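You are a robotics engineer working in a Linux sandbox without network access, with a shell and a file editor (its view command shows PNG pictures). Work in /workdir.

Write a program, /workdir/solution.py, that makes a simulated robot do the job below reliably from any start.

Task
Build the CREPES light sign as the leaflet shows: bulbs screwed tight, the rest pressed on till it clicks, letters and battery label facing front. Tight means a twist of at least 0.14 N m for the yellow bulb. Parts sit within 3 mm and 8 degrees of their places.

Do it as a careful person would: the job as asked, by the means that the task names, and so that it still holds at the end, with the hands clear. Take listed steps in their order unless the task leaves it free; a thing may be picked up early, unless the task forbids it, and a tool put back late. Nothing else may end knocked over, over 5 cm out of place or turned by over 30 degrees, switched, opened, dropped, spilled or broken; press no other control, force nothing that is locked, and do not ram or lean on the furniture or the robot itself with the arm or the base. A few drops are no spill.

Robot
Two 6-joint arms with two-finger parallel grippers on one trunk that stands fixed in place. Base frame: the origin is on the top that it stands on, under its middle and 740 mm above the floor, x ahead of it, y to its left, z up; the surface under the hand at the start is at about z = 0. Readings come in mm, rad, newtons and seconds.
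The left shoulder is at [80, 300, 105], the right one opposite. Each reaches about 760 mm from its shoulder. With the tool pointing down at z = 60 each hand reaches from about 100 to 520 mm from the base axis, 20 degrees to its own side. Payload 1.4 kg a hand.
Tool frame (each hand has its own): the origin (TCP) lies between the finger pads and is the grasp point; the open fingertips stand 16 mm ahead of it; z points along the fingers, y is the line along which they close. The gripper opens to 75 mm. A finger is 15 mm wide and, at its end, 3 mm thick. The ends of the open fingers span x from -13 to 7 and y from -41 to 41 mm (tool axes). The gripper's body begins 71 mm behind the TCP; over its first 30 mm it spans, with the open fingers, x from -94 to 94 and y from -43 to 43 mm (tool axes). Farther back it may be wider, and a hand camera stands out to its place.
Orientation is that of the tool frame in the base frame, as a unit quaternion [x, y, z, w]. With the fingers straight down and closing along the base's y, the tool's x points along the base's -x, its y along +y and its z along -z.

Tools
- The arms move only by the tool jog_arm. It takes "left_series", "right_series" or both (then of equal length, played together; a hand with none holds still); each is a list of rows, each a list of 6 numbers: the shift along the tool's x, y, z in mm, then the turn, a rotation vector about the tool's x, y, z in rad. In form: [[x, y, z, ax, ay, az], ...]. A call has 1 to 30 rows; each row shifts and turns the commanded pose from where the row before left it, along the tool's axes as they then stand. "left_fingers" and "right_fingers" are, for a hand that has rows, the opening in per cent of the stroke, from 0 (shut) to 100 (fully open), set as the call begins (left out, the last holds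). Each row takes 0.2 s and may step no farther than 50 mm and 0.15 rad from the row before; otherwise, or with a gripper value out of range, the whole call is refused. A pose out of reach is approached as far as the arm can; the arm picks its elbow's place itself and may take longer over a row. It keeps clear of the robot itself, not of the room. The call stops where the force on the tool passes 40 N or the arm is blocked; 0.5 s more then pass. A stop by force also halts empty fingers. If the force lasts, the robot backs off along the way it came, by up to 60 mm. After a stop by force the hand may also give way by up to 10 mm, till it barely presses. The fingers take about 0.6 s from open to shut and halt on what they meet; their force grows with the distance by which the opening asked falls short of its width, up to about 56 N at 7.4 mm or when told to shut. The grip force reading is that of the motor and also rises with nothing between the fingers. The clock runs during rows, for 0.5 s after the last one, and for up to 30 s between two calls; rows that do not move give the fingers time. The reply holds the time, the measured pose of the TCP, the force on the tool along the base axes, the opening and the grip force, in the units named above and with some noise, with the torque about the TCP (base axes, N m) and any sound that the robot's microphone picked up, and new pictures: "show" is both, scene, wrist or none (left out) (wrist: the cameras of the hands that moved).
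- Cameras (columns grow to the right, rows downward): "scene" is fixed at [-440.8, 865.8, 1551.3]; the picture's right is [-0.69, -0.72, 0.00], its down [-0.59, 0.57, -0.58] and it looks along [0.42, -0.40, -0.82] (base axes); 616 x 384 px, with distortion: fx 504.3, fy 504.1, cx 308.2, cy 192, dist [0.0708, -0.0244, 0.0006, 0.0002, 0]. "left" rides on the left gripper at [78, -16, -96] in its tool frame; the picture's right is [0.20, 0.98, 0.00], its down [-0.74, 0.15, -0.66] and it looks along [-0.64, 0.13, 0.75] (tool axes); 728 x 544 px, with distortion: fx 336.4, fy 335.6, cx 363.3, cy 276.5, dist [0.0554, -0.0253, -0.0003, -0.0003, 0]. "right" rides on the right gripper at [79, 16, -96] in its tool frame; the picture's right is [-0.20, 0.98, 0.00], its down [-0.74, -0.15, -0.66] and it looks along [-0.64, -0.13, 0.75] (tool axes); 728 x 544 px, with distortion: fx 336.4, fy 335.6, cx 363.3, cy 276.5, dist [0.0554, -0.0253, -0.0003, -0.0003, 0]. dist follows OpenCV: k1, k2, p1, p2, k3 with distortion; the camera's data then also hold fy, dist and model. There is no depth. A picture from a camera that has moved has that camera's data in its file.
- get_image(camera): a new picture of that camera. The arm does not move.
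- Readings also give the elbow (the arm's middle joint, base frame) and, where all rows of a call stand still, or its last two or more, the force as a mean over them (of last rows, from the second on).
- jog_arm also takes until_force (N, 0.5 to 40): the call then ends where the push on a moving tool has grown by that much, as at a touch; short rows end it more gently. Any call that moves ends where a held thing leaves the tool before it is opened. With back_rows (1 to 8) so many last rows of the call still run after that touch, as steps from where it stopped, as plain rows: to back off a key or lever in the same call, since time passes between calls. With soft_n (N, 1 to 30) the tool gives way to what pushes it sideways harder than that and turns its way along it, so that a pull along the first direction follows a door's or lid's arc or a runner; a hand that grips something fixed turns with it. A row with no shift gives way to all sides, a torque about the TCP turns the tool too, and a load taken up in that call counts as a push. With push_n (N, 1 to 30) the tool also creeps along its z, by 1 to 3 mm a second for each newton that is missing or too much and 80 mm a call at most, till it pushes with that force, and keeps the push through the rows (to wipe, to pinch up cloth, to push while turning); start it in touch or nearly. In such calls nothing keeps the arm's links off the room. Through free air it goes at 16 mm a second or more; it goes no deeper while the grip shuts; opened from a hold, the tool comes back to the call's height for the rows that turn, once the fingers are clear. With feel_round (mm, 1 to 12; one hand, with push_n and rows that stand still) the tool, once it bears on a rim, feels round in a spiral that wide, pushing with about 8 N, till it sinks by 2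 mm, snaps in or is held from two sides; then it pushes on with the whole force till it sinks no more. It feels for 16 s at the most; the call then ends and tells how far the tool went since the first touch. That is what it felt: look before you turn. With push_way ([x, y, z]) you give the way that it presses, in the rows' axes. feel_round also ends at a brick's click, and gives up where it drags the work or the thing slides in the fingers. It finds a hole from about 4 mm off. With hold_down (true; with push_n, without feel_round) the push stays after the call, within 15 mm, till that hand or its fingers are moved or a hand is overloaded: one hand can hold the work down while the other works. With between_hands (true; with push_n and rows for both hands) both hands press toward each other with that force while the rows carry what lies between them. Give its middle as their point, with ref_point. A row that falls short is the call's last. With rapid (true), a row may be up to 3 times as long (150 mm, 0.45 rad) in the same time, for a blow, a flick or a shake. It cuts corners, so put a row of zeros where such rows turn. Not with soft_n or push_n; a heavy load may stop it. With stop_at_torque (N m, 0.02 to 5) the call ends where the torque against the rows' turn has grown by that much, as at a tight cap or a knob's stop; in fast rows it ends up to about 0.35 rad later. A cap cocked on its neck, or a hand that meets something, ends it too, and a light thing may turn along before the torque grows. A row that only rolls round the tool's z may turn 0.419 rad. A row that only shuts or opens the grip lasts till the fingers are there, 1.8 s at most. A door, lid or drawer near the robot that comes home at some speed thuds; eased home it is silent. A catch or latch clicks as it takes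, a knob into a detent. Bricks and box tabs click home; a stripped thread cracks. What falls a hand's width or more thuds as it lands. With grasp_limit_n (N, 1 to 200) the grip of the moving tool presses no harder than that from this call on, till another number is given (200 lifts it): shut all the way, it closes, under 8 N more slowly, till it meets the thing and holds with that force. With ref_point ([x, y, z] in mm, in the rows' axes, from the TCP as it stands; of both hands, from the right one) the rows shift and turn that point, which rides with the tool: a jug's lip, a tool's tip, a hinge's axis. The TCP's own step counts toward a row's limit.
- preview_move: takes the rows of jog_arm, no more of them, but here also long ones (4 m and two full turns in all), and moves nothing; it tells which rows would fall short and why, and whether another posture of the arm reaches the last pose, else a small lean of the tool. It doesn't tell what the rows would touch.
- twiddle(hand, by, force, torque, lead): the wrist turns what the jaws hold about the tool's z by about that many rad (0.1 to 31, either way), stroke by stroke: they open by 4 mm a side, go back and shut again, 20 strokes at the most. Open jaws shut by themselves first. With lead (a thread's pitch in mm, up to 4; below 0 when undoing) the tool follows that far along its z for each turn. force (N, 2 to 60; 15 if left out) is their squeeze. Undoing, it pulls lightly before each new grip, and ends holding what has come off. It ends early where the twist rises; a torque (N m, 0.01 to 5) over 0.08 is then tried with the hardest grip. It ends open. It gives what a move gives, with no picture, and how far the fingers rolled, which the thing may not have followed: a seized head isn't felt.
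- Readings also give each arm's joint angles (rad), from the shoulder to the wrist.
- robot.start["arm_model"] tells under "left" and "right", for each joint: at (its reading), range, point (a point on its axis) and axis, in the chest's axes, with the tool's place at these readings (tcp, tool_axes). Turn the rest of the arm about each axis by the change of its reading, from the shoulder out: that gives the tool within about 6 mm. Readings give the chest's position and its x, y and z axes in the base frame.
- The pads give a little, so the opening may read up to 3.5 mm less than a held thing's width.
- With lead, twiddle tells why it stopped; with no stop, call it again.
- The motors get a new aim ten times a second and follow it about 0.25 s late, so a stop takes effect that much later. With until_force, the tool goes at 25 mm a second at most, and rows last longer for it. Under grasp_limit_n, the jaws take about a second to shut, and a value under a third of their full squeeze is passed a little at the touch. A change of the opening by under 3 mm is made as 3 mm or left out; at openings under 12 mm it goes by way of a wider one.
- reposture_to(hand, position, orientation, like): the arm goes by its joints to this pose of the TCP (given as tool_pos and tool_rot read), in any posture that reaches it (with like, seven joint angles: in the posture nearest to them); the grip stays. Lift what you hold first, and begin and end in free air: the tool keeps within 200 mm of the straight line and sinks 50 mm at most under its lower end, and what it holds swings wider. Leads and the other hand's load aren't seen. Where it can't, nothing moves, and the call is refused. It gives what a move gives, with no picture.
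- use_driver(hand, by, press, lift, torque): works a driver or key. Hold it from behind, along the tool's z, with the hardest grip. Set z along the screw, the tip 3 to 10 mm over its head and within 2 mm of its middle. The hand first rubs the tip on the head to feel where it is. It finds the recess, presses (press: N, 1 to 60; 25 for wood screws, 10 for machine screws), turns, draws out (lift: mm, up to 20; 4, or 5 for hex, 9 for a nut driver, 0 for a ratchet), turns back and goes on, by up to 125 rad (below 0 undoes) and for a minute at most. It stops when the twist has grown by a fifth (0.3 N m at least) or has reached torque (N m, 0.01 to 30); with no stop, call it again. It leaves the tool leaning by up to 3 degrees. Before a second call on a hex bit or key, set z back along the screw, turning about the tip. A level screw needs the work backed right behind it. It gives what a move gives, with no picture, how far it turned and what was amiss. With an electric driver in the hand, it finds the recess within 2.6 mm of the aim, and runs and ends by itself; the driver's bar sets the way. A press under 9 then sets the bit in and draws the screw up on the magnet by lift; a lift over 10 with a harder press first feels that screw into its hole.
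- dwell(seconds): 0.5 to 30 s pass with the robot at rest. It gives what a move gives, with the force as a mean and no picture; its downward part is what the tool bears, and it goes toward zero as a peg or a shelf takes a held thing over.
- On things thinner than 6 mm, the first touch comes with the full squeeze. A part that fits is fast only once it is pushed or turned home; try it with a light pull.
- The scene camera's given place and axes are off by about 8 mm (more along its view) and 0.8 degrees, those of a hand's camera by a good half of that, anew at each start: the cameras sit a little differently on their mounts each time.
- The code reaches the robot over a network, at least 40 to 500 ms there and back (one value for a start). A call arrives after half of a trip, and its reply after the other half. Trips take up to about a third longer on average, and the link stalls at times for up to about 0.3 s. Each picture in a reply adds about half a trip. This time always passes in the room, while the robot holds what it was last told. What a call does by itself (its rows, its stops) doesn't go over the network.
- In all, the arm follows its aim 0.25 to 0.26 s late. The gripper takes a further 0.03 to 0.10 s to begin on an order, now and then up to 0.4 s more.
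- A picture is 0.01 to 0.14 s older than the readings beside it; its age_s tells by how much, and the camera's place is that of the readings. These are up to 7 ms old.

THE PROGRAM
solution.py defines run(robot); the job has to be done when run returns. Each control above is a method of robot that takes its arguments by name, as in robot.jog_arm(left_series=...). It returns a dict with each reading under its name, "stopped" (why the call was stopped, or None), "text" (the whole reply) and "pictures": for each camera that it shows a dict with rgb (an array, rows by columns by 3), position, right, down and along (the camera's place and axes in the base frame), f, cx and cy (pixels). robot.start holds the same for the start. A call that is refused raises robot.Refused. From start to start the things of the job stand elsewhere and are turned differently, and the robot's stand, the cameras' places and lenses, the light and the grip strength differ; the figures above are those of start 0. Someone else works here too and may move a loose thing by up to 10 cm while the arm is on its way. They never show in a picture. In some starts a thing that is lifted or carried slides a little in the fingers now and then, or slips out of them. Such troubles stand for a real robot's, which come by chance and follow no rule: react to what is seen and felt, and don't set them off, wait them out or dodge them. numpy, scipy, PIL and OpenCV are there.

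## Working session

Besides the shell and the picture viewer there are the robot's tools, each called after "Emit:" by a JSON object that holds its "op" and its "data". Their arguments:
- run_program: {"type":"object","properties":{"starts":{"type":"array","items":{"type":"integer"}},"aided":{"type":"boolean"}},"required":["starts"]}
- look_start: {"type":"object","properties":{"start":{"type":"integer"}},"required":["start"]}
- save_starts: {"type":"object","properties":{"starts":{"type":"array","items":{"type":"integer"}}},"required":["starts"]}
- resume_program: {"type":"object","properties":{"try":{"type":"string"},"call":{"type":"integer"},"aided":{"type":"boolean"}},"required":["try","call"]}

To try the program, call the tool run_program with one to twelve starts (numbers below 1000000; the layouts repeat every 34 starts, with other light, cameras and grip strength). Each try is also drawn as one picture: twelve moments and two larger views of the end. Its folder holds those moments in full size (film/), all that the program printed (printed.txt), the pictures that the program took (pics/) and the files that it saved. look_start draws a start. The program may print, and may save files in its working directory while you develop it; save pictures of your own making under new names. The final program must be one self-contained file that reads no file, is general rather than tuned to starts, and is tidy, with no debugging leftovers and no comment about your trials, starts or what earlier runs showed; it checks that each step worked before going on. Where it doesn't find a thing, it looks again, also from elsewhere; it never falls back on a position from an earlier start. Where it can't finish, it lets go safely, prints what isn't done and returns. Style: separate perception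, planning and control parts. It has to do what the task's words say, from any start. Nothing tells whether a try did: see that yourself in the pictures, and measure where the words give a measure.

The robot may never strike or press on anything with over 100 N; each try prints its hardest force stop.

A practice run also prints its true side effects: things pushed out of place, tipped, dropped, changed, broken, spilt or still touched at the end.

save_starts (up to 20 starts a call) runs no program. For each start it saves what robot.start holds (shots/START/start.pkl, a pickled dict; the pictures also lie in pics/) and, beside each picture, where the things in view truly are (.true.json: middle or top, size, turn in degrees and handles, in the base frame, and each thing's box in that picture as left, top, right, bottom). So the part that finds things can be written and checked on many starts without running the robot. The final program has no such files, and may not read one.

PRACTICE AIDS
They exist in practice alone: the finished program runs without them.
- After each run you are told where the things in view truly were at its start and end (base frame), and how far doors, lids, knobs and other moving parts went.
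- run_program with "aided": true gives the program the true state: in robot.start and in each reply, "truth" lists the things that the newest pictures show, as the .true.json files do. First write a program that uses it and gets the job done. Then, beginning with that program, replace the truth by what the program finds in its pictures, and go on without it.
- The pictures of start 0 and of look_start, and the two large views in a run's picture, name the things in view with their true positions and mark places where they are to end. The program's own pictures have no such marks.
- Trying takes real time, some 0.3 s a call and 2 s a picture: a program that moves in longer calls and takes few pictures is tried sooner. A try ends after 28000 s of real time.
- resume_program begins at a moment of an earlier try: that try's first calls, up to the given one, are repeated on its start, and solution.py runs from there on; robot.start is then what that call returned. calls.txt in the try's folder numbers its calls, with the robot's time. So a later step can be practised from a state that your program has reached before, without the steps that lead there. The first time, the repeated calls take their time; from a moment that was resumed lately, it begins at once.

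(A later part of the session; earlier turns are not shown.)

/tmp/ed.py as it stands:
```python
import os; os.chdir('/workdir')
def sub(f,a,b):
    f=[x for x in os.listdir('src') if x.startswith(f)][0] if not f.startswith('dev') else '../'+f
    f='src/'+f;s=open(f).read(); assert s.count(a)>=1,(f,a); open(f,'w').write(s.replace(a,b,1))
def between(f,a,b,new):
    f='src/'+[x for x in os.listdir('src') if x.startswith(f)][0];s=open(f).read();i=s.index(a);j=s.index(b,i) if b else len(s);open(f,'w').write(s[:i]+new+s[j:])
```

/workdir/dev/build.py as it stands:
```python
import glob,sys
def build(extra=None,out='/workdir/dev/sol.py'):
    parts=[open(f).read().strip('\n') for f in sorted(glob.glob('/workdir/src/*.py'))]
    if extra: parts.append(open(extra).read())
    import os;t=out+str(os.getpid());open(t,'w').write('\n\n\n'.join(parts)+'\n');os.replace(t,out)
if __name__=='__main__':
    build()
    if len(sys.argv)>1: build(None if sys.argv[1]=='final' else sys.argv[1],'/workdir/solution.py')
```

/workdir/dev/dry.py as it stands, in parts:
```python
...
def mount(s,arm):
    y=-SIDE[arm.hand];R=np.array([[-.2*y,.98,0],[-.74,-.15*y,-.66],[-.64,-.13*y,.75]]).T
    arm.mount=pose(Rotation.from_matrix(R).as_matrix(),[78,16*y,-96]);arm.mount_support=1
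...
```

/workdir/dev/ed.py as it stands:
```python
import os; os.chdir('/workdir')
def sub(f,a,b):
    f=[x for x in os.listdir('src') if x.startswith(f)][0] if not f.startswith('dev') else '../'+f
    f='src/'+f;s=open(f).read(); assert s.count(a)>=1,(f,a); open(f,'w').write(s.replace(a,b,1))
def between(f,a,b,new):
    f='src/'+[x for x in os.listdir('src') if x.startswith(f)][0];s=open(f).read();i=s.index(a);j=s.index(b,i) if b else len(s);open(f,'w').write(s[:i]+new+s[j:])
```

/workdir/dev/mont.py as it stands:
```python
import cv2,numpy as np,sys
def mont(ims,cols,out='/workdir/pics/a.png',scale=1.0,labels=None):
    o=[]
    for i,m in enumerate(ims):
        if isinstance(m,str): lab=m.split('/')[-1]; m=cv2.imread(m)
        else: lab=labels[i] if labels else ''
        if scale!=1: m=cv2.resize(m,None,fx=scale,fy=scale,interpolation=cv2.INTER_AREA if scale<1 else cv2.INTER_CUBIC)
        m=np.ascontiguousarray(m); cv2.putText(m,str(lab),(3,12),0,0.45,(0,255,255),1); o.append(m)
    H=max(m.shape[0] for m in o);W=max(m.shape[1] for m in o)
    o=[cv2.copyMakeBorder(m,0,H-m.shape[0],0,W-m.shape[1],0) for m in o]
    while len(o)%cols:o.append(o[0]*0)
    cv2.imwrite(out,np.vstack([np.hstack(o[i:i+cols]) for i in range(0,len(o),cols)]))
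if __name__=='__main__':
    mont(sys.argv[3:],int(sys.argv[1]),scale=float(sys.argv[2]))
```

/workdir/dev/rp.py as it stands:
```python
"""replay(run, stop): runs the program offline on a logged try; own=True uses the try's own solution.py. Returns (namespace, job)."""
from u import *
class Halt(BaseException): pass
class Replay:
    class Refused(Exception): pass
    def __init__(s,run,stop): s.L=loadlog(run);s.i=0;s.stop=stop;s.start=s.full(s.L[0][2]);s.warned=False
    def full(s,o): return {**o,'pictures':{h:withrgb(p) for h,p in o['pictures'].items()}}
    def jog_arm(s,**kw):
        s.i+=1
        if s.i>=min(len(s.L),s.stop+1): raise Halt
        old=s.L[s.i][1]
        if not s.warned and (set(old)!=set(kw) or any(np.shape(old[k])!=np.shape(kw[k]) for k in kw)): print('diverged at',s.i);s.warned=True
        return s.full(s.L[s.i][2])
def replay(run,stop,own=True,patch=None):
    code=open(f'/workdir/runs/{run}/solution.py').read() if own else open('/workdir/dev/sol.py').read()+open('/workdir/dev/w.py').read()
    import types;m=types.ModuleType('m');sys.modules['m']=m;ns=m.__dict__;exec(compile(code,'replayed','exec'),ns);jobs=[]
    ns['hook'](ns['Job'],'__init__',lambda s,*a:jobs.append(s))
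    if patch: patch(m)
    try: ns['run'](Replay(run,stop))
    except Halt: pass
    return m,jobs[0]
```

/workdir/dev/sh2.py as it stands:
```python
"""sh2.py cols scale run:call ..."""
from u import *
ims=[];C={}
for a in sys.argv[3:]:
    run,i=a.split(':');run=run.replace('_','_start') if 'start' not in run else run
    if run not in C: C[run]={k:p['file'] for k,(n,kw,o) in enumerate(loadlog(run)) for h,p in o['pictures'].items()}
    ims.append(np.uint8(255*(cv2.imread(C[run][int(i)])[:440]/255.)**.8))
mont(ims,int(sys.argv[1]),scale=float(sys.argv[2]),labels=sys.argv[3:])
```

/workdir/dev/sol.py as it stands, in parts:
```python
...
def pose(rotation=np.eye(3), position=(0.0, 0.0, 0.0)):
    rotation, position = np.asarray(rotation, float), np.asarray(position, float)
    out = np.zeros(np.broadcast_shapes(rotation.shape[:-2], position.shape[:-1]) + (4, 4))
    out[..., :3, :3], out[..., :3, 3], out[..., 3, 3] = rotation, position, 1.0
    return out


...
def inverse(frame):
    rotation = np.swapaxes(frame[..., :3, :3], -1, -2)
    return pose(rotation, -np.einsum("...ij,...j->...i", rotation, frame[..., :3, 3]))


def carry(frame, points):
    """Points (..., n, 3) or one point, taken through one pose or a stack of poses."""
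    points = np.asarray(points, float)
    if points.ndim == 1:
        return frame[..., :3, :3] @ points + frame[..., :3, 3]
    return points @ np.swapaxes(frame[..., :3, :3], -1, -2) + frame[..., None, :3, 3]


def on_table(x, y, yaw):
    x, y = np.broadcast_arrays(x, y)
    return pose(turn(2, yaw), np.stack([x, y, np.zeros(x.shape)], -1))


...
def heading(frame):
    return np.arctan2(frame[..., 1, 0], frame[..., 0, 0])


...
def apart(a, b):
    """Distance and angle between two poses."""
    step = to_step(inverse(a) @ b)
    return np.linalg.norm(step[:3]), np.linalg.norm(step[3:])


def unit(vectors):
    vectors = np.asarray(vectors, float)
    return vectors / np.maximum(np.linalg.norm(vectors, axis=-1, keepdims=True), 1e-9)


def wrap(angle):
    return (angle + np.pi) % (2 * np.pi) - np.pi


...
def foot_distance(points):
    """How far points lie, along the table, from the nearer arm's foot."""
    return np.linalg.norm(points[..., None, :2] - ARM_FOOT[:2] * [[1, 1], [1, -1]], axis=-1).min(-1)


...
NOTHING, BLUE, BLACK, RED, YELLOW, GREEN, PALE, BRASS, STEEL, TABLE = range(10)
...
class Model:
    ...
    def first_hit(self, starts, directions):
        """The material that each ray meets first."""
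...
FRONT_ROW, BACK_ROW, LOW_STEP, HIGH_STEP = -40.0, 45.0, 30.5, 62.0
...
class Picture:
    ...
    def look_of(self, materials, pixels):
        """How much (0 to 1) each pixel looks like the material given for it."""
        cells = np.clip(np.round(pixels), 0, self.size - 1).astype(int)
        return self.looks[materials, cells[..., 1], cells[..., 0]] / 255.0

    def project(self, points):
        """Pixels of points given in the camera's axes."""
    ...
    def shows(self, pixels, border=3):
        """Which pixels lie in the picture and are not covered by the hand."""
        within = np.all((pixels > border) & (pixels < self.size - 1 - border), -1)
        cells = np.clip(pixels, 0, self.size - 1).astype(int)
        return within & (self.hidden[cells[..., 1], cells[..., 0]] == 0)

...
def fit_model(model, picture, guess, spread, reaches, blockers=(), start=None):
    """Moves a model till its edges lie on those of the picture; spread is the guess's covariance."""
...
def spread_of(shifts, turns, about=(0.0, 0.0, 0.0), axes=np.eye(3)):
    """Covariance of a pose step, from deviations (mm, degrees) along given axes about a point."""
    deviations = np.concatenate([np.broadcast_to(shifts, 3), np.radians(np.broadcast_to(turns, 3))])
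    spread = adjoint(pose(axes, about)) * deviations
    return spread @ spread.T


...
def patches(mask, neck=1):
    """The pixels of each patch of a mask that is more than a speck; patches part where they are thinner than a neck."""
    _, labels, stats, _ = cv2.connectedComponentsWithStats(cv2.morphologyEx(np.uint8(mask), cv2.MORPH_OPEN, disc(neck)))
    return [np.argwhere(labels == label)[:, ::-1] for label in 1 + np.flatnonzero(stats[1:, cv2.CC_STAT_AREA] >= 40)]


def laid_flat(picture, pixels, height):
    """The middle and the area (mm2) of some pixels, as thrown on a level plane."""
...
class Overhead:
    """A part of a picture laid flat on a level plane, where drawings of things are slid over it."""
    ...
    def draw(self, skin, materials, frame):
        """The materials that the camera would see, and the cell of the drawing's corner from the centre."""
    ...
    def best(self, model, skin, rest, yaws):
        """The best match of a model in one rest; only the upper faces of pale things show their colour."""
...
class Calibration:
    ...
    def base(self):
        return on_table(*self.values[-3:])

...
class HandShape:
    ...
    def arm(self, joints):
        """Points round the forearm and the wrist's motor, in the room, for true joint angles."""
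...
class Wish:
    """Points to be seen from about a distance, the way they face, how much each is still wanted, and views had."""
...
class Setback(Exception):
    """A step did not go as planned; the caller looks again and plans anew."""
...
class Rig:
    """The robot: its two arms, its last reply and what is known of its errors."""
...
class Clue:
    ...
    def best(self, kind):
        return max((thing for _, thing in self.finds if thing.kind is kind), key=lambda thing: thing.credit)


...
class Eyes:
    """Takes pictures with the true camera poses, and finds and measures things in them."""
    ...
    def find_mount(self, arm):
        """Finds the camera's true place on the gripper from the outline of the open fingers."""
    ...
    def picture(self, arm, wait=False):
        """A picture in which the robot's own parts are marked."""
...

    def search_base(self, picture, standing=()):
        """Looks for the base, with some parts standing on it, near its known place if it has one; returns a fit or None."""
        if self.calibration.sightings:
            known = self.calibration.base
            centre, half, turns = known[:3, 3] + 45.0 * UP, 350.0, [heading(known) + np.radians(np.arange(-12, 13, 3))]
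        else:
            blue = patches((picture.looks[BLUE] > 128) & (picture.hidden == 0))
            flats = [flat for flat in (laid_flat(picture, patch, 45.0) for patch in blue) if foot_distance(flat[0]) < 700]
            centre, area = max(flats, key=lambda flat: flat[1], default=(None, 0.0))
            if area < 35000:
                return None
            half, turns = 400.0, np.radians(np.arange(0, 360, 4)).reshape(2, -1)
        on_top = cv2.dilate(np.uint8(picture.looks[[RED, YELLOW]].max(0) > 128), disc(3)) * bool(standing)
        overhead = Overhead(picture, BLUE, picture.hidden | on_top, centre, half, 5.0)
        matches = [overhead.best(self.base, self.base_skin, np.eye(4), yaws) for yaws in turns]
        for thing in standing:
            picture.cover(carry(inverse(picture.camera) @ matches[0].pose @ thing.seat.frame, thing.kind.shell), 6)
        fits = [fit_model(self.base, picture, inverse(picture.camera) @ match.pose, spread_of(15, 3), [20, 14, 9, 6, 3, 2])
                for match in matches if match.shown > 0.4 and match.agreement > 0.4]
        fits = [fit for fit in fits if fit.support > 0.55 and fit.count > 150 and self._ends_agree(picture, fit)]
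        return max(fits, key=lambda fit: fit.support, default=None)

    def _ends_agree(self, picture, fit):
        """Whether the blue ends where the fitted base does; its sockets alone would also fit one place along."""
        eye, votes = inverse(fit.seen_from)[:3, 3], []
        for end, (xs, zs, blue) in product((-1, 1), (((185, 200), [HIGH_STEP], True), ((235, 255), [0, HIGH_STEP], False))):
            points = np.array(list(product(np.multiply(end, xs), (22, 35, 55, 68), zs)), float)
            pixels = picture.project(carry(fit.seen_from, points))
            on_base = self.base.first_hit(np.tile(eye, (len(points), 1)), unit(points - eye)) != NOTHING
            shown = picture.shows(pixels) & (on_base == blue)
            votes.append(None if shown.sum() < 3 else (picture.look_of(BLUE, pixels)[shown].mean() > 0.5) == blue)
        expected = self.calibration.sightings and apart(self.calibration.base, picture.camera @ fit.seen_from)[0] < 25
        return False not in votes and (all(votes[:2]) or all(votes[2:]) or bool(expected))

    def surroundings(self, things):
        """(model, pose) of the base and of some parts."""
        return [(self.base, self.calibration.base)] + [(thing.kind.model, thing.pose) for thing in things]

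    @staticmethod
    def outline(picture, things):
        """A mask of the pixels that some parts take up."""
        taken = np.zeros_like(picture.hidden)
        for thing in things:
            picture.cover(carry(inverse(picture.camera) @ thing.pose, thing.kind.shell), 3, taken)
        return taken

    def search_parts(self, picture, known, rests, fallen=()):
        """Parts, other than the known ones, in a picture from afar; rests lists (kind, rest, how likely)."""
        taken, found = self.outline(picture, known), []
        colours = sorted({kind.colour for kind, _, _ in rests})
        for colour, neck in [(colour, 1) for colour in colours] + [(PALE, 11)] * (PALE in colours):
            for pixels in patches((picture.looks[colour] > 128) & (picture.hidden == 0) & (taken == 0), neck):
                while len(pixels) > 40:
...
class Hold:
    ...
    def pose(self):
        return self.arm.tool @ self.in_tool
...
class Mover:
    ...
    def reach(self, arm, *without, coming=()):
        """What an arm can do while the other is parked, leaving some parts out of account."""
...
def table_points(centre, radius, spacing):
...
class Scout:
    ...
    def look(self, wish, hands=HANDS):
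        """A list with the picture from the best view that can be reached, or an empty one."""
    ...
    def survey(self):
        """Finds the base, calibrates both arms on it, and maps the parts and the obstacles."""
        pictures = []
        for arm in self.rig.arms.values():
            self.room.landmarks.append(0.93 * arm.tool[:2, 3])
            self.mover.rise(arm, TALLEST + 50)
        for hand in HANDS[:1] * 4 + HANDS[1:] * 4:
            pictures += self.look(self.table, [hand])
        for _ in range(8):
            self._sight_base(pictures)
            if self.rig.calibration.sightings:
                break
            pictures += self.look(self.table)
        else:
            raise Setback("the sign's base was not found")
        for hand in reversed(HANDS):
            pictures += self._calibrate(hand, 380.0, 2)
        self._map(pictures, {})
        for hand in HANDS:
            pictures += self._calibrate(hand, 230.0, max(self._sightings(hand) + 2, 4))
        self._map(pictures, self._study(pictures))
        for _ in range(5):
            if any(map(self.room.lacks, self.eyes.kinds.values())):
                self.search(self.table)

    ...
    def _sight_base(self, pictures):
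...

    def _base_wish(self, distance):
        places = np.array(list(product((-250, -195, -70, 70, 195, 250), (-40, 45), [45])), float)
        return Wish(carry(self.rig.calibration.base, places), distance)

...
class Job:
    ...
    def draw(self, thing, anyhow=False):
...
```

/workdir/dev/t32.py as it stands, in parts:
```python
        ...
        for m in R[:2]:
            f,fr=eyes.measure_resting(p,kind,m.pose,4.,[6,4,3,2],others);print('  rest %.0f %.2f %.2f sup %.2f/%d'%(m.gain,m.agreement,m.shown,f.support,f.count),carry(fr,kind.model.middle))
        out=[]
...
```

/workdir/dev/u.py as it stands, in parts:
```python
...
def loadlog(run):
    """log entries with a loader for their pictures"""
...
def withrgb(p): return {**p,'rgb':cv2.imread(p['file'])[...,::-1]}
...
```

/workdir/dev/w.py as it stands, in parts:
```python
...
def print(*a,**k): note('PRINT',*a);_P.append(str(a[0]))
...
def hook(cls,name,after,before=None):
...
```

```bash
cd /workdir && for s in 69 71 73 75 77 79 81 85 87 89 91; do echo "== $s"; grep -E "LET FALL|FALLEN|DONE (b[a]|l)|FAILED" runs/017_start$s/notes.txt | sed -E 's/ +/ /g; s/^([0-9]+) [0-9]+s/\1/; s/LET FALL (\w+) .*on base/FALL \1 at/; s/was .*TRUE/TRUE/; s/\.0//g; s/\. / /g; s/\.\]/]/g; s/letter //' | cut -c1-110 | awk '/FALL /{printf "\n%s",$0;next}{printf " | %s",$0}' | cut -c1-330; echo; done
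```

```text
== 69
 | 331 DONE battery | 340 FALLEN C [337 273 13] tilt 94 low 2 0.78 TRUE [335, 269, 13] yaw -140 tilt 94 | 360 FALLEN C [ 326 -102 16] tilt 94 low 4 0.74 TRUE [317, -105, 13] yaw -161 tilt 94 | 373 FALLEN C [261 -68 13] tilt 94 low 2 0.82 TRUE [251, -70, 13] yaw 82 tilt 94 | 386 FALLEN C [298 -68 13] tilt 94 low 1 0.64 TRUE [290,
431 FALL R at [-79 27 0] | 436 FALLEN R [422 35 54] tilt 92 low 29 ASKEW 0.64 TRUE [413, 30, 54] yaw 177 tilt 92 | 446 FAILED 2 (R)
452 FALL E at [ 58 -59 0] | 457 FALLEN E [ 321 -142 14] tilt 94 low 3 0.76 TRUE [311, -145, 13] yaw 175 tilt 94 | 472 DONE 3 (E) | 472 FAILED 2 (R)
480 FALL P at [-116 -94 0] | 483 FALLEN P [193 104 13] tilt 94 low 2 0.83 TRUE [188, 106, 13] yaw 32 tilt 94 | 491 FALLEN P [261 160 13] tilt 94 low 2 0.77 TRUE [258, 160, 13] yaw 85 tilt 94 | 508 FALLEN P [ 243 -251 14] tilt 94 low 3 0.83 TRUE [233, -253, 13] yaw 169 tilt 94 | 522 FALLEN P [ 302 -268 13] tilt 94 low 2 0.83 TRUE
542 FALL E at [-194 -72 0] | 546 FALLEN E [424 248 13] tilt 94 low 2 0.63 TRUE [418, 246, 13] yaw 113 tilt 94 | 570 DONE 5 (E)
593 FALL S at [-34 -71 0] | 597 FALLEN S [758 511 45] tilt 159 low 3 ASKEW 0.34 TRUE [164, -205, 13] yaw 50 tilt 94 | 605 FALLEN S [ 174 -204 13] tilt 94 low 2 0.81 TRUE [164, -205, 13] yaw 50 tilt 94

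== 71

251 FALL battery at [ 47 -69 0] | 258 FALLEN battery [ 636 -231 15] tilt 90 low 1 0.48 TRUE [133, 120, 20] yaw 100 tilt 90 | 261 FALLEN battery [ 715 -587 50] tilt 105 low 28 ASKEW 0.45 TRUE [133, 120, 20] yaw 100 tilt 90 | 264 FALLEN battery [ 608 -231 55] tilt 94 low 33 ASKEW 0.49 TRUE [133, 120, 20] yaw 100 tilt 90 | 268 FALL
342 FALL C at [ 4 -67 0] | 347 FALLEN C [326 108 25] tilt 90 low 6 0.84 TRUE [320, 116, 24] yaw -73 tilt 93 | 371 DONE 1 (C)
399 FALL R at [ 22 -82 0] | 402 FALLEN R [261 -7 13] tilt 94 low 1 0.71 TRUE [255, -3, 13] yaw -105 tilt 94 | 427 DONE 2 (R)
442 FALL E at [99 80 0] | 445 FALLEN E [ 364 -290 12] tilt 94 low 0 0.80 TRUE [362, -282, 13] yaw -144 tilt 94 | 477 DONE 3 (E)
483 FALL P at [ 45 -49 0] | 487 FALLEN P [ 291 -121 55] tilt 92 low 33 ASKEW 0.75 TRUE [286, -114, 54] yaw -24 tilt 93 | 494 FAILED 4 (P)
499 FALL E at [123 -16 0] | 503 FALLEN E [ 217 -128 43] tilt 58 low 3 ASKEW 0.76 TRUE [213, -125, 45] yaw -50 tilt 57 | 503 FAILED 5 (E)
520 FALL S at [205 82 0] | 523 FALLEN S [ 261 -362 13] tilt 94 low 2 0.86 TRUE [260, -356, 13] yaw -93 tilt 94 | 544 DONE 6 (S) | 544 FAILED 4 (P) | 544 FAILED 5 (E)

== 73

232 FALL battery at [200 2 0] | 235 FALLEN battery [ 356 -277 15] tilt 90 low 1 0.82 TRUE [353, -276, 14] yaw -82 tilt 90 | 280 DONE battery
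293 FALL C at [-189 77 0] | 296 FALLEN C [546 176 13] tilt 94 low 2 0.76 TRUE [549, 171, 14] yaw -49 tilt 92 | 340 DONE 1 (C)
347 FALL R at [-217 -41 0] | 350 FALLEN R [336 301 25] tilt 90 low 0 0.89 TRUE [343, 297, 24] yaw -90 tilt 92 | 386 DONE 2 (R)
400 FALL E at [ 54 -88 0] | 405 FALLEN E [ 230 -118 15] tilt 94 low 3 0.76 TRUE [231, -119, 13] yaw -45 tilt 94 | 415 FALLEN E [107 202 25] tilt 90 low 0 0.71 TRUE [118, 203, 24] yaw -115 tilt 92 | 429 FALLEN E [419 377 13] tilt 94 low 1 0.82 TRUE [428, 370, 13] yaw -1 tilt 94 | 436 FALLEN E [317 359 13] tilt 94 low 2 0.74 TRUE 
485 FALL P at [108 4 0] | 489 FALLEN P [ 388 -173 70] tilt 111 low 37 ASKEW 0.69 TRUE [387, -175, 69] yaw -140 tilt 111 | 489 FAILED 4 (P) | 489 FAILED 5 (E)
513 FALL S at [214 -87 0] | 516 FALLEN S [ 261 -284 13] tilt 94 low 1 0.75 TRUE [260, -279, 13] yaw -7 tilt 94 | 526 FALLEN S [ 252 -253 13] tilt 94 low 1 0.80 TRUE [252, -252, 13] yaw -3 tilt 94 | 534 FALLEN S [ 255 -257 13] tilt 94 low 1 0.82 TRUE [253, -255, 13] yaw -11 tilt 94 | 556 DONE 6 (S) | 556 FAILED 4 (P) | 556 FAILED

== 75

244 FALL battery at [155 7 0] | 249 FALLEN battery [183 26 61] tilt 94 low 38 ASKEW 0.92 TRUE [184, 28, 61] yaw -164 tilt 86 | 249 FAILED battery | 249 FAILED battery
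255 FALL C at [112 56 0] | 259 FALLEN C [ 215 -164 14] tilt 94 low 3 0.86 TRUE [225, -160, 13] yaw -36 tilt 94 | 287 DONE 1 (C)
312 FALL R at [-27 17 0] | 316 FALLEN R [352 -6 104] tilt 0 low 61 0.92 TRUE [357, 0, 106] yaw -166 tilt 0 | 330 DONE 2 (R)
346 FALL E at [111 64 0] | 349 FALLEN E [ 209 -217 13] tilt 94 low 1 0.77 TRUE [220, -213, 13] yaw 21 tilt 94 | 368 DONE 3 (E)
396 FALL P at [ 60 -24 0] | 400 FALLEN P [248 25 84] tilt 55 low 37 ASKEW 0.84 TRUE [250, 27, 83] yaw -148 tilt 54 | 424 DONE 4 (P) | 448 DONE 5 (E)
460 FALL S at [216 47 0] | 465 FALLEN S [ 82 -177 25] tilt 93 low 1 ASKEW 0.80 TRUE [96, -177, 23] yaw 139 tilt 93 | 465 FAILED 6 (S) | 465 FAILED 6 (S)

== 77

255 FALL battery at [49 76 0] | 260 FALLEN battery [271 -16 5] tilt 88 low -11 ASKEW 0.96 TRUE [272, -22, 14] yaw -173 tilt 90 | 312 FALLEN battery [279 -57 20] tilt 79 low -1 ASKEW 0.75 TRUE [282, -65, 14] yaw -172 tilt 90 | 321 FAILED battery | 348 DONE battery
366 FALL C at [33 83 0] | 372 FALLEN C [320 -33 13] tilt 94 low 1 0.74 TRUE [324, -37, 13] yaw -2 tilt 94 | 395 DONE 1 (C)
411 FALL R at [122 -2 0] | 424 FALLEN R [ 197 -166 13] tilt 94 low 1 0.79 TRUE [199, -168, 13] yaw -171 tilt 94 | 448 DONE 2 (R)
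460 FALL E at [-107 -94 0] | 463 FALLEN E [396 277 12] tilt 94 low -1 0.83 TRUE [400, 269, 13] yaw -138 tilt 94 | 484 DONE 3 (E)
489 FALL P at [79 36 0] | 493 FALLEN P [225 82 79] tilt 88 low 57 ASKEW 0.80 TRUE [228, 77, 78] yaw 71 tilt 88 | 529 DONE 4 (P)
535 FALL E at [179 39 0] | 539 FALLEN E [108 74 78] tilt 98 low 61 ASKEW 0.89 TRUE [110, 70, 76] yaw -174 tilt 98 | 539 FAILED 5 (E)
556 FALL S at [112 55 0] | 564 FALLEN S [ 48 -154 13] tilt 94 low 2 0.74 TRUE [48, -154, 13] yaw -130 tilt 94 | 577 FALLEN S [ 54 -144 15] tilt 94 low 4 0.76 TRUE [56, -145, 13] yaw -132 tilt 94 | 686 FAILED 6 (S) | 694 FAILED 5 (E)

== 79

248 FALL battery at [18 64 0] | 252 FALLEN battery [628 -32 27] tilt 107 low -2 ASKEW 0.61 TRUE [583, 47, 39] yaw 173 tilt 129 | 270 FAILED battery | 287 FAILED battery
297 FALL C at [214 -76 0] | 301 FALLEN C [ 225 -158 13] tilt 94 low 2 0.76 TRUE [215, -160, 13] yaw -172 tilt 94 | 323 DONE 1 (C)
336 FALL R at [82 20 0] | 341 FALLEN R [347 10 57] tilt 91 low 34 ASKEW 0.83 TRUE [343, 7, 54] yaw -179 tilt 92 | 363 DONE 2 (R)
371 FALL E at [-185 -67 0] | 377 FALLEN E [210 302 13] tilt 94 low 2 0.74 TRUE [212, 298, 13] yaw 52 tilt 94 | 408 DONE 3 (E)
430 FALL P at [-214 -10 0] | 433 FALLEN P [345 358 12] tilt 94 low -1 0.78 TRUE [347, 351, 13] yaw -146 tilt 94 | 455 DONE 4 (P)
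469 FALL E at [ 20 -77 0] | 473 FALLEN E [170 108 13] tilt 94 low 1 0.84 TRUE [169, 108, 13] yaw 67 tilt 94 | 496 DONE 5 (E)
502 FALL S at [ 36 -62 0] | 507 FALLEN S [246 -1 13] tilt 94 low 1 0.71 TRUE [240, -4, 13] yaw -34 tilt 94 | 532 DONE 6 (S)

== 81
 | 290 FALLEN battery [ 262 -184 10] tilt 93 low -6 ASKEW 0.80 TRUE [266, -173, 14] yaw 29 tilt 90 | 332 FALLEN battery [219 42 15] tilt 90 low 1 0.90 TRUE [221, 48, 14] yaw -36 tilt 90 | 340 FALLEN battery [199 -48 9] tilt 90 low -5 10 TRUE [203, -41, 14] yaw -35 tilt 90 | 346 FAILED battery | 402 FAILED battery
416 FALL C at [-45 1 0] | 420 FALLEN C [369 69 57] tilt 92 low 34 ASKEW 0.64 TRUE [369, 79, 54] yaw 170 tilt 92 | 429 FALLEN P [305 261 32] tilt 68 low 2 ASKEW 0.79 TRUE [302, 267, 30] yaw -159 tilt 69 | 437 FAILED 1 (C)
451 FALL R at [-173 14 0] | 454 FALLEN R [434 162 106] tilt 0 low 63 0.65 TRUE [431, 173, 106] yaw -75 tilt 0 | 467 DONE 2 (R)
472 FALL E at [-198 -72 0] | 475 FALLEN E [323 208 13] tilt 94 low 1 0.70 TRUE [321, 215, 13] yaw -38 tilt 94 | 496 DONE 3 (E) | 496 FAILED 1 (C) | 504 FALLEN P [599 319 14] tilt 94 low 2 0.76 TRUE [590, 335, 13] yaw -84 tilt 94
519 FALL P at [201 -88 0] | 522 FALLEN P [ 231 -214 13] tilt 94 low 1 0.79 TRUE [236, -207, 13] yaw -77 tilt 94 | 558 DONE 4 (P)
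582 FALL E at [218 -55 0] | 586 FALLEN E [ 307 -370 25] tilt 90 low 3 0.76 TRUE [317, -359, 24] yaw 76 tilt 92 | 609 DONE 5 (E)

== 85
 | 241 FALLEN battery [614 18 21] tilt 90 low 1 0.49 TRUE [271, 138, 14] yaw -51 tilt 90 | 244 FALLEN battery [260 144 6] tilt 89 low -9 ASKEW 0.96 TRUE [271, 138, 14] yaw -51 tilt 90 | 301 DONE battery
318 FALL C at [-74 -23 0] | 322 FALLEN C [388 -58 37] tilt 139 low -2 ASKEW 0.80 TRUE [390, -64, 39] yaw -83 tilt 139 | 330 FAILED 1 (C) | 344 FALLEN R [247 44 14] tilt 94 low 2 0.76 TRUE [253, 41, 13] yaw 135 tilt 94
349 FALL R at [-26 18 0] | 354 FALLEN R [ 352 -125 93] tilt 46 low 50 ASKEW 0.77 TRUE [355, -130, 93] yaw -5 tilt 45 | 376 DONE 2 (R)
392 FALL E at [10 84 0] | 395 FALLEN E [ 213 -339 14] tilt 94 low 2 0.71 TRUE [214, -339, 13] yaw -50 tilt 94 | 423 DONE 3 (E) | 423 FAILED 1 (C) | 432 FALLEN P [550 225 14] tilt 94 low 2 0.84 TRUE [556, 219, 13] yaw -89 tilt 94
438 FALL P at [-114 -61 0] | 443 FALLEN P [455 -12 14] tilt 94 low 3 0.82 TRUE [460, -16, 13] yaw 117 tilt 94 | 462 FALLEN P [328 10 25] tilt 90 low 0 0.81 TRUE [336, 7, 24] yaw -40 tilt 92 | 489 DONE 4 (P)
502 FALL E at [ 25 -40 0] | 508 FALLEN E [285 -8 44] tilt 0 low 1 0.80 TRUE [286, -12, 44] yaw 107 tilt 0 | 530 DONE 5 (E)
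537 FALL S at [155 -74 0] | 540 FALLEN S [ 81 -15 14] tilt 94 low 1 0.78 TRUE [85, -16, 13] yaw -156 tilt 94 | 540 FAILED 6 (S) | 540 FAILED 6 (S)

== 87

257 FALL battery at [53 35 0] | 262 FALLEN battery [192 -24 51] tilt 86 low 28 ASKEW 0.95 TRUE [191, -27, 59] yaw 165 tilt 83 | 262 FAILED battery | 262 FAILED battery
283 FALL C at [-80 13 0] | 287 FALLEN C [135 88 53] tilt 92 low 30 ASKEW 0.73 TRUE [139, 86, 54] yaw -160 tilt 92 | 287 FAILED 1 (C)
293 FALL R at [-63 48 0] | 297 FALLEN R [269 92 76] tilt 91 low 56 ASKEW 0.79 TRUE [269, 82, 76] yaw -8 tilt 91 | 318 DONE 2 (R)
324 FALL E at [178 22 0] | 328 FALLEN E [ 198 -136 63] tilt 97 low 38 ASKEW 0.81 TRUE [194, -142, 64] yaw -172 tilt 97 | 360 DONE 3 (E) | 360 FAILED 1 (C)
375 FALL P at [ -9 -15 0] | 380 FALLEN P [185 22 75] tilt 20 low 31 ASKEW 0.70 TRUE [184, 17, 76] yaw -145 tilt 20 | 394 DONE 4 (P) | 394 FAILED 5 (E)
402 FALL S at [170 64 0] | 407 FALLEN S [ 334 -117 21] tilt 96 low -2 ASKEW 0.81 TRUE [330, -127, 23] yaw -122 tilt 94 | 407 FAILED 6 (S) | 407 FAILED 5 (E) | 407 FAILED 6 (S)

== 89

241 FALL battery at [-29 24 0] | 245 FALLEN battery [343 44 49] tilt 90 low 29 0.87 TRUE [339, 51, 50] yaw 12 tilt 90 | 245 FAILED battery | 245 FAILED battery
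259 FALL C at [109 -46 0] | 264 FALLEN C [146 96 75] tilt 87 low 60 ASKEW 0.78 TRUE [146, 97, 71] yaw 117 tilt 86 | 297 DONE 1 (C)
311 FALL R at [195 20 0] | 315 FALLEN R [110 112 44] tilt 64 low 7 ASKEW 0.68 TRUE [108, 114, 42] yaw -22 tilt 64 | 315 FAILED 2 (R)
331 FALL E at [73 83 0] | 337 FALLEN E [132 -74 17] tilt 94 low 4 0.73 TRUE [135, -72, 13] yaw -47 tilt 94 | 363 DONE 3 (E) | 363 FAILED 2 (R)
390 FALL P at [ -3 -35 0] | 394 FALLEN P [407 55 65] tilt 111 low 30 ASKEW 0.74 TRUE [402, 67, 68] yaw 71 tilt 111 | 402 FAILED 4 (P)
427 FALL E at [ 13 -90 0] | 433 FALLEN E [435 213 12] tilt 94 low 1 0.66 TRUE [428, 226, 13] yaw -11 tilt 94 | 457 DONE 5 (E)
463 FALL S at [ 40 -68 0] | 469 FALLEN S [251 193 23] tilt 94 low 1 ASKEW 0.76 TRUE [247, 199, 23] yaw -20 tilt 94 | 494 FALLEN S [301 413 13] tilt 94 low 2 0.78 TRUE [288, 418, 13] yaw 54 tilt 94 | 522 DONE 6 (S) | 522 FAILED 4 (P)

== 91

243 FALL battery at [124 -2 0] | 247 FALLEN battery [468 -40 69] tilt 93 low 47 ASKEW 0.96 TRUE [464, -47, 70] yaw 19 tilt 88 | 260 FAILED battery | 280 FAILED battery
297 FALL C at [-163 -3 0] | 302 FALLEN C [ 182 -127 74] tilt 0 low 31 0.94 TRUE [179, -127, 73] yaw 19 tilt 0 | 314 DONE 1 (C)
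323 FALL R at [20 61 0] | 326 FALLEN R [216 114 27] tilt 93 low 4 ASKEW 0.79 TRUE [221, 112, 26] yaw 64 tilt 94 | 333 FAILED 2 (R)
339 FALL E at [-42 18 0] | 344 FALLEN E [338 -99 63] tilt 82 low 33 ASKEW 0.76 TRUE [335, -104, 65] yaw 9 tilt 82 | 369 DONE 3 (E) | 369 FAILED 2 (R)
375 FALL P at [166 69 0] | 378 FALLEN P [561 155 13] tilt 94 low 1 0.75 TRUE [562, 144, 13] yaw -165 tilt 94 | 403 DONE 4 (P) | 403 FAILED 5 (E)
409 FALL S at [119 90 0] | 413 FALLEN S [424 134 43] tilt 0 low 0 0.66 TRUE [423, 126, 43] yaw 103 tilt 0 | 427 DONE 6 (S) | 427 FAILED 5 (E)
```

```bash
cd /workdir && grep -E "PRINT|LET FALL|heard|thud" runs/017_start85/notes.txt | sed -E 's/ +/ /g' | grep -v "no way was" | cut -c1-150; cd dev; python3 sh2.py 4 0.5 017_83:4 017_83:5 017_83:6 017_83:7 017_83:9 017_83:10 017_83:13 017_83:15 017_83:17 017_83:22 017_83:23 017_83:25
```

```text
217 633s REPLY heard: snap
236 725s PRINT battery: the battery slipped out of the fingers
298 1073s REPLY heard: snap
318 1136s LET FALL C [ 393. -112. 156.] tilt 0 low 113 on base [-74. -23. 0.]
318 1136s PRINT letter 1 (C): let fall
341 1285s PRINT letter 2 (R): the R slipped out of the fingers
349 1342s LET FALL R [ 361. -157. 170.] tilt 0 low 127 on base [-26. 18. 0.]
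349 1342s PRINT letter 2 (R): let fall
373 1463s REPLY heard: snap
392 1562s LET FALL E [ 323. -231. 147.] tilt 0 low 104 on base [10. 84. 0.]
392 1562s PRINT letter 3 (E): let fall
420 1703s REPLY heard: snap
429 1750s PRINT letter 4 (P): the P slipped out of the fingers
438 1828s LET FALL P [426. -73. 148.] tilt 94 low 135 on base [-114. -61. 0.]
438 1828s PRINT letter 4 (P): let fall
457 1921s PRINT letter 4 (P): the P slipped out of the fingers
486 2068s REPLY heard: snap
502 2132s LET FALL E [ 303. -108. 160.] tilt 1 low 117 ASKEW on base [ 25. -40. 0.]
502 2132s PRINT letter 5 (E): let fall
527 2238s REPLY heard: snap
537 2267s REPLY heard: thud
537 2267s LET FALL S [164. -87. 165.] tilt 1 low 121 ASKEW on base [155. -74. 0.]
537 2267s PRINT letter 6 (S): let fall
541 2331s PRINT Not done: letter 1 (C), letter 6 (S)
```

View /workdir/pics/a.png

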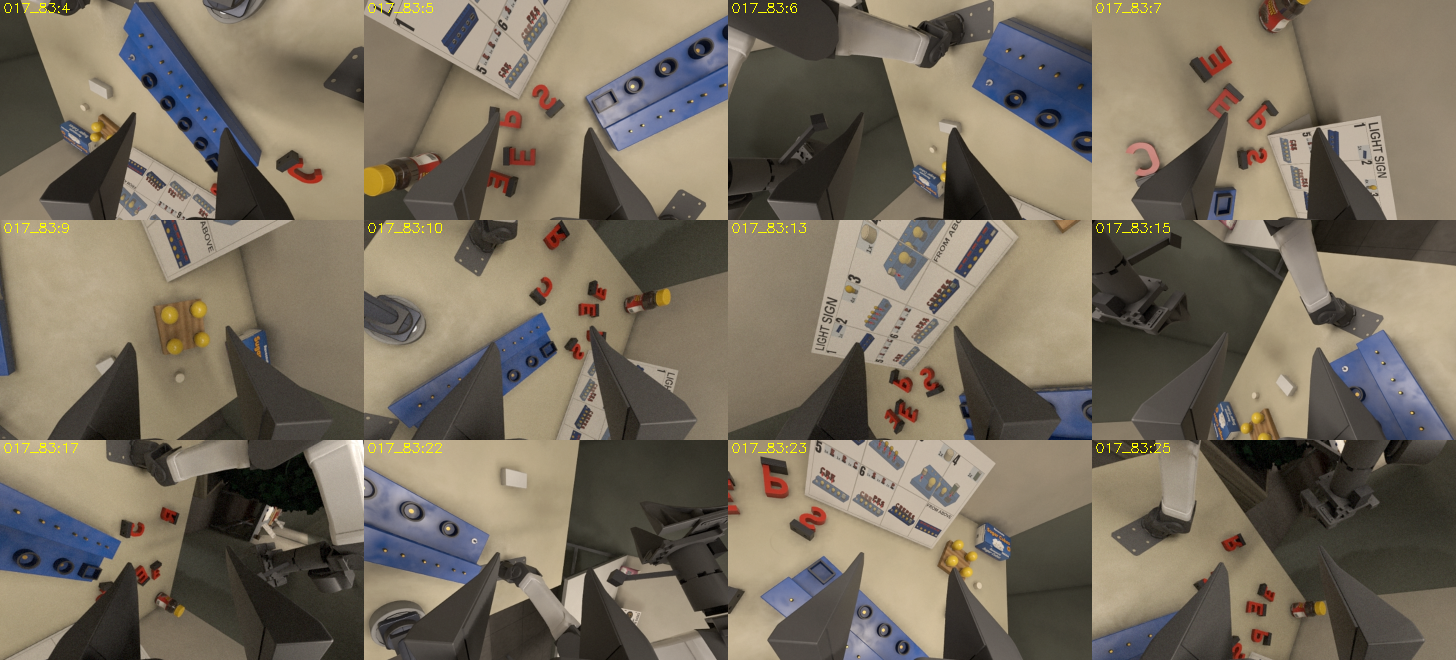

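```bash
cd /workdir/dev && cat > t34.py <<'E'
from rp import *
run=sys.argv[1];pics=[]
def patch(m):
    m.hook(m.Scout,'look',lambda s,r,*a:pics.extend((m._S['i'],p) for p in r))
m,job=replay(run,int(sys.argv[2]),patch=patch);E=job.eyes;ims=[]
for h,a in job.rig.arms.items(): print(h,a.mount_support,a.mount[:3,3])
for i,p in pics:
    blue=m.patches((p.looks[BLUE]>128)&(p.hidden==0))
    flats=[f for f in (m.laid_flat(p,q,45.) for q in blue) if foot_distance(f[0])<700]
    c,area=max(flats,key=lambda f:f[1],default=(None,0.))
    print(i,p.arm.hand,c,round(area))
    if area<20000: continue
    ov=m.Overhead(p,BLUE,p.hidden,c,400.,5.)
    for yaws in np.radians(np.arange(0,360,4)).reshape(2,-1):
        t=ov.best(E.base,E.base_skin,np.eye(4),yaws)
        f=m.fit_model(E.base,p,inverse(p.camera)@t.pose,spread_of(15,3),[20,14,9,6,3,2]);T=p.camera@f.seen_from
        print('   shown %.2f agr %.2f'%(t.shown,t.agreement),t.pose[:2,3],'%.0f'%np.degrees(heading(t.pose)),'sup %.2f/%d'%(f.support,f.count),T[:3,3],'%.0f'%np.degrees(heading(T)),E._ends_agree(p,f))
        if abs(wrap(heading(T)-np.radians(59)))<.5: ims.append(draw(p,[(E.base,f.seen_from)])[:440])
mont(ims[:6],3,scale=.7)
E
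python3 t34.py 017_start83 27
```

```text
27 114s real 16.43 cpu 17.31 1 prints, last: ["Stopped: the sign's base was not found"]
left 0.7426558115086296 [ 85.4 -16.7 -98.8]
right 0.7365689080795201 [ 76.4  18.9 -94.4]
4 left [199.4 -63.4  45. ] 48580
   shown 0.85 agr 0.58 [239.4 -38.4] 60 sup 0.66/922 [230.9 -32.1   5. ] 60 False
   shown 0.81 agr 0.28 [169.4 -73.4] -120 sup 0.14/219 [181.6 -70.5  -1.1] -120 False
5 left [264.4  24.2  45. ] 32327
   shown 0.63 agr 0.42 [239.4 -25.8] 60 sup 0.62/551 [243.5 -24.8   0.5] 59 False
   shown 0.40 agr 0.57 [ 179.4 -105.8] -124 sup 0.34/159 [ 191.2 -107.2   17.3] -121 True
6 left [ 172.7 -126.    45. ] 29189
   shown 0.50 agr 0.61 [227.7 -36. ] 60 sup 0.88/597 [226.6 -34.1   2.4] 59 True
   shown 0.42 agr 0.46 [212.7 -16. ] -132 sup 0.19/107 [200.7 -23.3  14.7] -124 False
7 left [375. 113.  45.] 1862
9 right [ 728.2 -468.8   45. ] 2594
10 right [275.3  90.   45. ] 23104
   shown 0.62 agr 0.54 [215.3 -15. ] 56 sup 0.79/534 [211.4 -10.1   0.6] 57 True
   shown 0.58 agr 0.27 [210.3 -25. ] -120 sup 0.18/115 [197.5 -14.9  -6.3] -124 True
12 right [ 692.2 -512.6   45. ] 13546
13 right [270.2 -22.9  45. ] 3729
15 left [ 152.5 -128.5   45. ] 22286
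   shown 0.36 agr 0.70 [237.5 -38.5] 56 sup 0.71/265 [228.3 -32.3   5.5] 59 True
   shown 0.34 agr 0.20 [277.5 -88.5] -168 sup 0.06/31 [272.4 -87.8  -0.2] -167 True
17 right [247.2  65.4  45. ] 30059
   shown 0.54 agr 0.53 [207.2 -19.6] 56 sup 0.83/526 [205.8 -17.1  -1. ] 57 True
   shown 0.43 agr 0.35 [187.2 -59.6] -116 sup 0.18/84 [164.8 -51.2  18.1] -122 True
18 right [ 664.4 -477.7   45. ] 9479
20 left None 0
22 left [ 159.5 -127.9   45. ] 25801
   shown 0.52 agr 0.47 [229.5 -37.9] 60 sup 0.52/371 [232.  -36.1   5.7] 60 False
   shown 0.40 agr 0.29 [  74.5 -272.9] -124 sup 0.24/128 [  94.9 -257.7   23.7] -121 False
23 left [ 240.2 -112.5   45. ] 9566
25 right [189.2  56.8  45. ] 5285
27 left [404.1 125.3  45. ] 99
```

```bash
cd /workdir/dev && cat >> t34.py <<'E'
ims=[]
for i,p in pics:
  if i in(4,5,22):
    fits=[m.fit_model(E.base,p,inverse(p.camera)@on_table(*xy,np.radians(60)),spread_of(15,3),[20,14,9,6,3,2]) for xy in ((231,-32),(243,-25))];fit=max(fits,key=lambda f:f.support)
    eye=inverse(fit.seen_from)[:3,3];im=draw(p,[(E.base,fit.seen_from)]);im[p.looks[BLUE]>128]=im[p.looks[BLUE]>128]*.6+[0,90,0]
    for end,(xs,zs,blue) in product((-1,1),(((185,200),[HIGH_STEP],True),((235,255),[0,HIGH_STEP],False))):
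        points=np.array(list(product(np.multiply(end,xs),(22,35,55,68),zs)),float);px=p.project(carry(fit.seen_from,points))
        on=E.base.first_hit(np.tile(eye,(len(points),1)),unit(points-eye))!=NOTHING;sh=p.shows(px)&(on==blue)
        print(i,end,blue,sh.sum(),p.look_of(BLUE,px)[sh].mean() if sh.any() else None)
        for q in px[sh]: cv2.circle(im,tuple(map(int,q)),3,(0,0,255),-1)
    ims.append(im[:440])
mont(ims,3,scale=.75)
E
python3 t34.py 017_start83 27 | tail -12
```

```text
4 -1 True 8 1.0
4 -1 False 0 None
4 1 True 0 None
4 1 False 4 0.0
5 -1 True 0 None
5 -1 False 0 None
5 1 True 8 0.6122549019607844
5 1 False 0 None
22 -1 True 4 1.0
22 -1 False 0 None
22 1 True 0 None
22 1 False 0 None
```

View /workdir/pics/a.png

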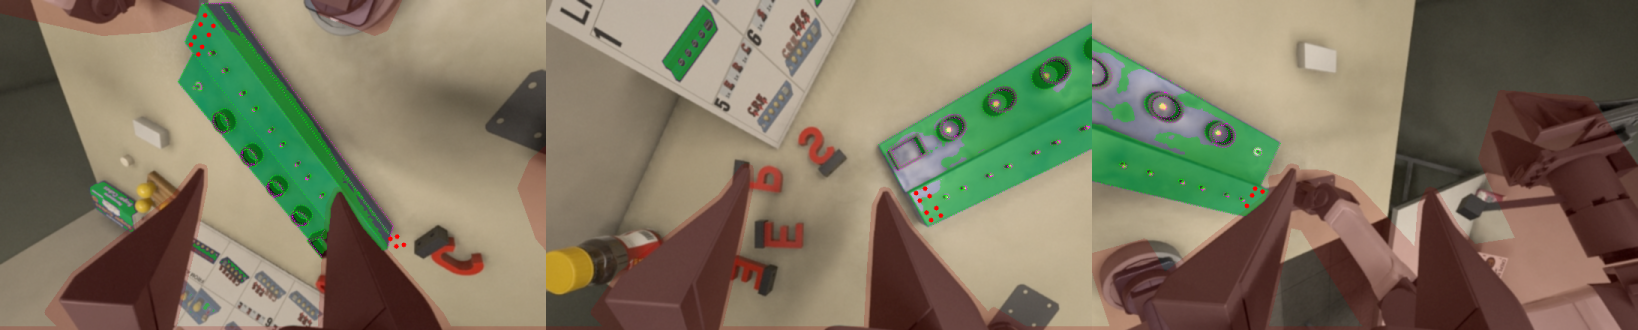

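```bash
cd /workdir && cat > /tmp/e4.py <<'E'
import sys; sys.path.insert(0,'/workdir/dev')
from ed import *
sub('75','''            blue = patches((picture.looks[BLUE] > 128) & (picture.hidden == 0))
            flats = [flat for flat in (laid_flat(picture, patch, 45.0) for patch in blue) if foot_distance(flat[0]) < 700]
            centre, area = max(flats, key=lambda flat: flat[1], default=(None, 0.0))
            if area < 35000:
''','''            centre, area = self.largest_blue(picture)
            if area < 20000:
''')
sub('75','''    def search_base(self''','''    @staticmethod
    def largest_blue(picture):
        """The middle and the area of the largest blue patch within the arms' reach."""
        flats = [laid_flat(picture, patch, 45.0) for patch in patches((picture.looks[BLUE] > 128) & (picture.hidden == 0))]
        return max((flat for flat in flats if foot_distance(flat[0]) < 700), key=lambda flat: flat[1], default=(None, 0.0))

    def search_base(self''')
between('75','    def _ends_agree','    def surroundings','''    def _ends_agree(self, picture, fit):
        """Whether the blue ends where the fitted base does; its sockets alone would also fit one place along."""
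        eye, votes = inverse(fit.seen_from)[:3, 3], []
        for end, xs, zs, blue in ((-1, (185, 200), [LOW_STEP], True), (1, (235, 255), [0, LOW_STEP], False),
                                  (1, (185, 200), [LOW_STEP], True), (-1, (235, 255), [0, LOW_STEP], False)):
            points = np.array(list(product(np.multiply(end, xs), np.linspace(-66, 66, 9), zs)))
            pixels = picture.project(carry(fit.seen_from, points))
            on_base = self.base.first_hit(np.tile(eye, (len(points), 1)), unit(points - eye)) != NOTHING
            shown = picture.shows(pixels) & (on_base == blue)
            votes.append(None if shown.sum() < 4 else (picture.look_of(BLUE, pixels)[shown].mean() > 0.3) == blue)
        expected = self.calibration.sightings and apart(self.calibration.base, picture.camera @ fit.seen_from)[0] < 25
        return False not in votes and (any(votes[:2]) and any(votes[2:]) or bool(expected))

''')
sub('81','''        for _ in range(8):
            self._sight_base(pictures)
            if self.rig.calibration.sightings:
                break
            pictures += self.look(self.table)
        else:
            raise Setback("the sign's base was not found")
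''','''        self._discover_base(pictures)
''')
sub('81','''    def _base_wish(self''','''    def _discover_base(self, pictures):
        """Looks at the bluest place so far, and now and then elsewhere, till the base is made out; adds to pictures."""
        new, tried = pictures, []
        for count in range(16):
            self._sight_base(new)
            if self.rig.calibration.sightings:
                self._sight_base([picture for picture in pictures if picture not in new])
                return
            centre, area = max(map(self.eyes.largest_blue, pictures), key=lambda flat: flat[1], default=(None, 0.0))
            new = self.look(Wish(table_points(centre, 260.0, 40), 400.0, tried=tried) if area and count % 4 < 3 else self.table)
            pictures += new
        raise Setback("the sign's base was not found")

    def _base_wish(self''')
E
python3 /tmp/e4.py; cd dev; cat > t35.py <<'E'
from u import *
import sol
bad=0;tot=0
for d in sorted(glob.glob('/workdir/runs/01[4567]_start*'))[int(sys.argv[1])::2]:
    run=d.split('/')[-1]
    try: L=loadlog(run);N=open(d+'/notes.txt').read().split('\n')
    except Exception: continue
    full=lambda o:{**o,'pictures':{h:withrgb(p) for h,p in o['pictures'].items()}}
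    class R: start=full(L[0][2]);Refused=Exception
    rig=Rig(R);eyes=Eyes(rig,{})
    for a in rig.arms.values(): eyes.find_mount(a)
    b=[t for t in L[0][2]['truth'] if 'sign base' in t['name']][0];out=''
    for i in [int(l.split()[0]) for l in N if ' look 420' in l][:8]:
        rig.reply=full(L[i][2]);p=eyes.picture(rig.arms[list(L[i][2]['pictures'])[0]]);f=eyes.search_base(p)
        if not f: out+='.';continue
        T=p.camera@f.seen_from;e=norm(T[:2,3]-b['centre'][:2]);ok=e<48 and abs(wrap(heading(T)-np.radians(b['yaw'])))<.15
        out+='+' if ok else '[BAD %d %.0f %.2f/%d]'%(i,e,f.support,f.count)
    print(run[:3]+'_'+run[9:],out,end='  ',flush=True)
E
python3 build.py; (python3 t35.py 0 > /tmp/a0 & python3 t35.py 1 > /tmp/a1; wait); cat /tmp/a0 /tmp/a1
```

```text
014_10 .+.....+  Traceback (most recent call last):
  File "/workdir/dev/t35.py", line 14, in <module>
    rig.reply=full(L[i][2]);p=eyes.picture(rig.arms[list(L[i][2]['pictures'])[0]]);f=eyes.search_base(p)
                                                    ~~~~~~~~~~~~~~~~~~~~~~~~~^^^
IndexError: list index out of range
Traceback (most recent call last):
  File "/workdir/dev/t35.py", line 14, in <module>
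    rig.reply=full(L[i][2]);p=eyes.picture(rig.arms[list(L[i][2]['pictures'])[0]]);f=eyes.search_base(p)
                                                    ~~~~~~~~~~~~~~~~~~~~~~~~~^^^
IndexError: list index out of range
```

```bash
cd /workdir/dev; sed -i "s/if ' look 420' in l\]/if ' look 420.00 (' in l]/" t35.py; (python3 t35.py 0 > /tmp/a0 & python3 t35.py 1 > /tmp/a1; wait); cat /tmp/a0 /tmp/a1
```

```text
014_1   014_11 ++..+.+.  014_14 ++..+.+.  014_16 .+...+.+  014_4 +.+...+.  014_7 ++.....+  015_17 +.+...+.  015_19 +.+.....  015_21 ++...+.+  015_24 .+..+.+.  015_26 .+..+...  015_28 .+..+..+  016_34 ++......  016_36 .+...+..  016_39 ....+..+  016_47 ++..++..  016_63 ++..++.+  016_65 ++....+.  017_69 .++..+++  017_73 .++.....  017_77 .+..+..+  017_81 ++.....+  017_85 +.+..+.+  017_89 .+..+..+  014_10 .+.....+  014_12   014_15 ++..+..+  014_2 .+..+..+  014_6 .+...+..  014_8 ++..+.+.  015_18 ++......  015_20 ++..+..+  015_23 +++..+..  015_25 +++.....  015_27 ++..+.+.  016_35 ++..+.++  016_37 ++..++..  016_43 .+......  016_56 ++...+..  016_64 ++...+.+  016_66 ++..+..+  017_71 ++......  017_75 ++......  017_79 ++..+..+  017_83 +++..+..  017_87 +.....+.  017_91 ++..+...  
```

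```bash
cd /workdir && for s in 69 71 73 75 77 79 81 85 87 89 91; do echo "$s: slips $(grep -c 'slipped out' runs/017_start$s/notes.txt) thuds $(grep -c 'thud' runs/017_start$s/notes.txt) lows $(grep 'LET FALL' runs/017_start$s/notes.txt | sed -E 's/.*LET FALL (\w+).*low ([0-9]+).*/\1\2/' | tr '\n' ' ')"; done; ls runs/017_start85 | head -20; cd dev; python3 - <<'E'
from u import *
for run,calls in (('017_start85',(318,349,392,438,502,537)),('017_start79',(297,336,371,430,469,502))):
  L=loadlog(run)
  for i in calls:
    n,kw,o=L[i];h='left' if 'left_series' in kw else 'right';print(run,i,o['stopped'],o[h+'_finger_gap'],L[i-1][2][h+'_finger_gap'],o.get('heard'))
E
```

```text
69: slips 7 thuds 1 lows R115 E123 P136 E97 S145 
71: slips 0 thuds 2 lows battery112 C143 R116 E101 P111 E134 S94 
73: slips 6 thuds 1 lows battery95 C99 R113 E106 P138 S82 
75: slips 0 thuds 0 lows battery78 C112 R107 E112 P127 S79 
77: slips 0 thuds 0 lows battery89 C143 R130 E86 P142 E150 S89 
79: slips 0 thuds 1 lows battery91 C129 R108 E92 P90 E122 S133 
81: slips 4 thuds 2 lows C133 R125 E96 P125 E128 
85: slips 4 thuds 1 lows C113 R127 E104 P135 E117 S121 
87: slips 0 thuds 0 lows battery84 C94 R119 E118 P113 S103 
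89: slips 1 thuds 1 lows battery144 C125 R111 E84 P114 E84 S112 
91: slips 0 thuds 0 lows battery117 C84 R127 E136 P84 S94 
calls.txt
film
film.png
log.pkl
notes.txt
pics
printed.txt
solution.py
states.pkl
017_start85 318 None 75.0 19.6 None
017_start85 349 None 75.0 45.1 None
017_start85 392 None 74.8 19.2 None
017_start85 438 None 74.9 44.9 None
017_start85 502 None 75.0 44.3 None
017_start85 537 None 74.6 41.6 thud
017_start79 297 None 74.5 49.5 None
017_start79 336 None 75.0 19.8 None
017_start79 371 None 74.8 44.8 None
017_start79 430 None 75.0 19.8 None
017_start79 469 None 75.0 44.5 None
017_start79 502 None 75.0 42.0 None
```

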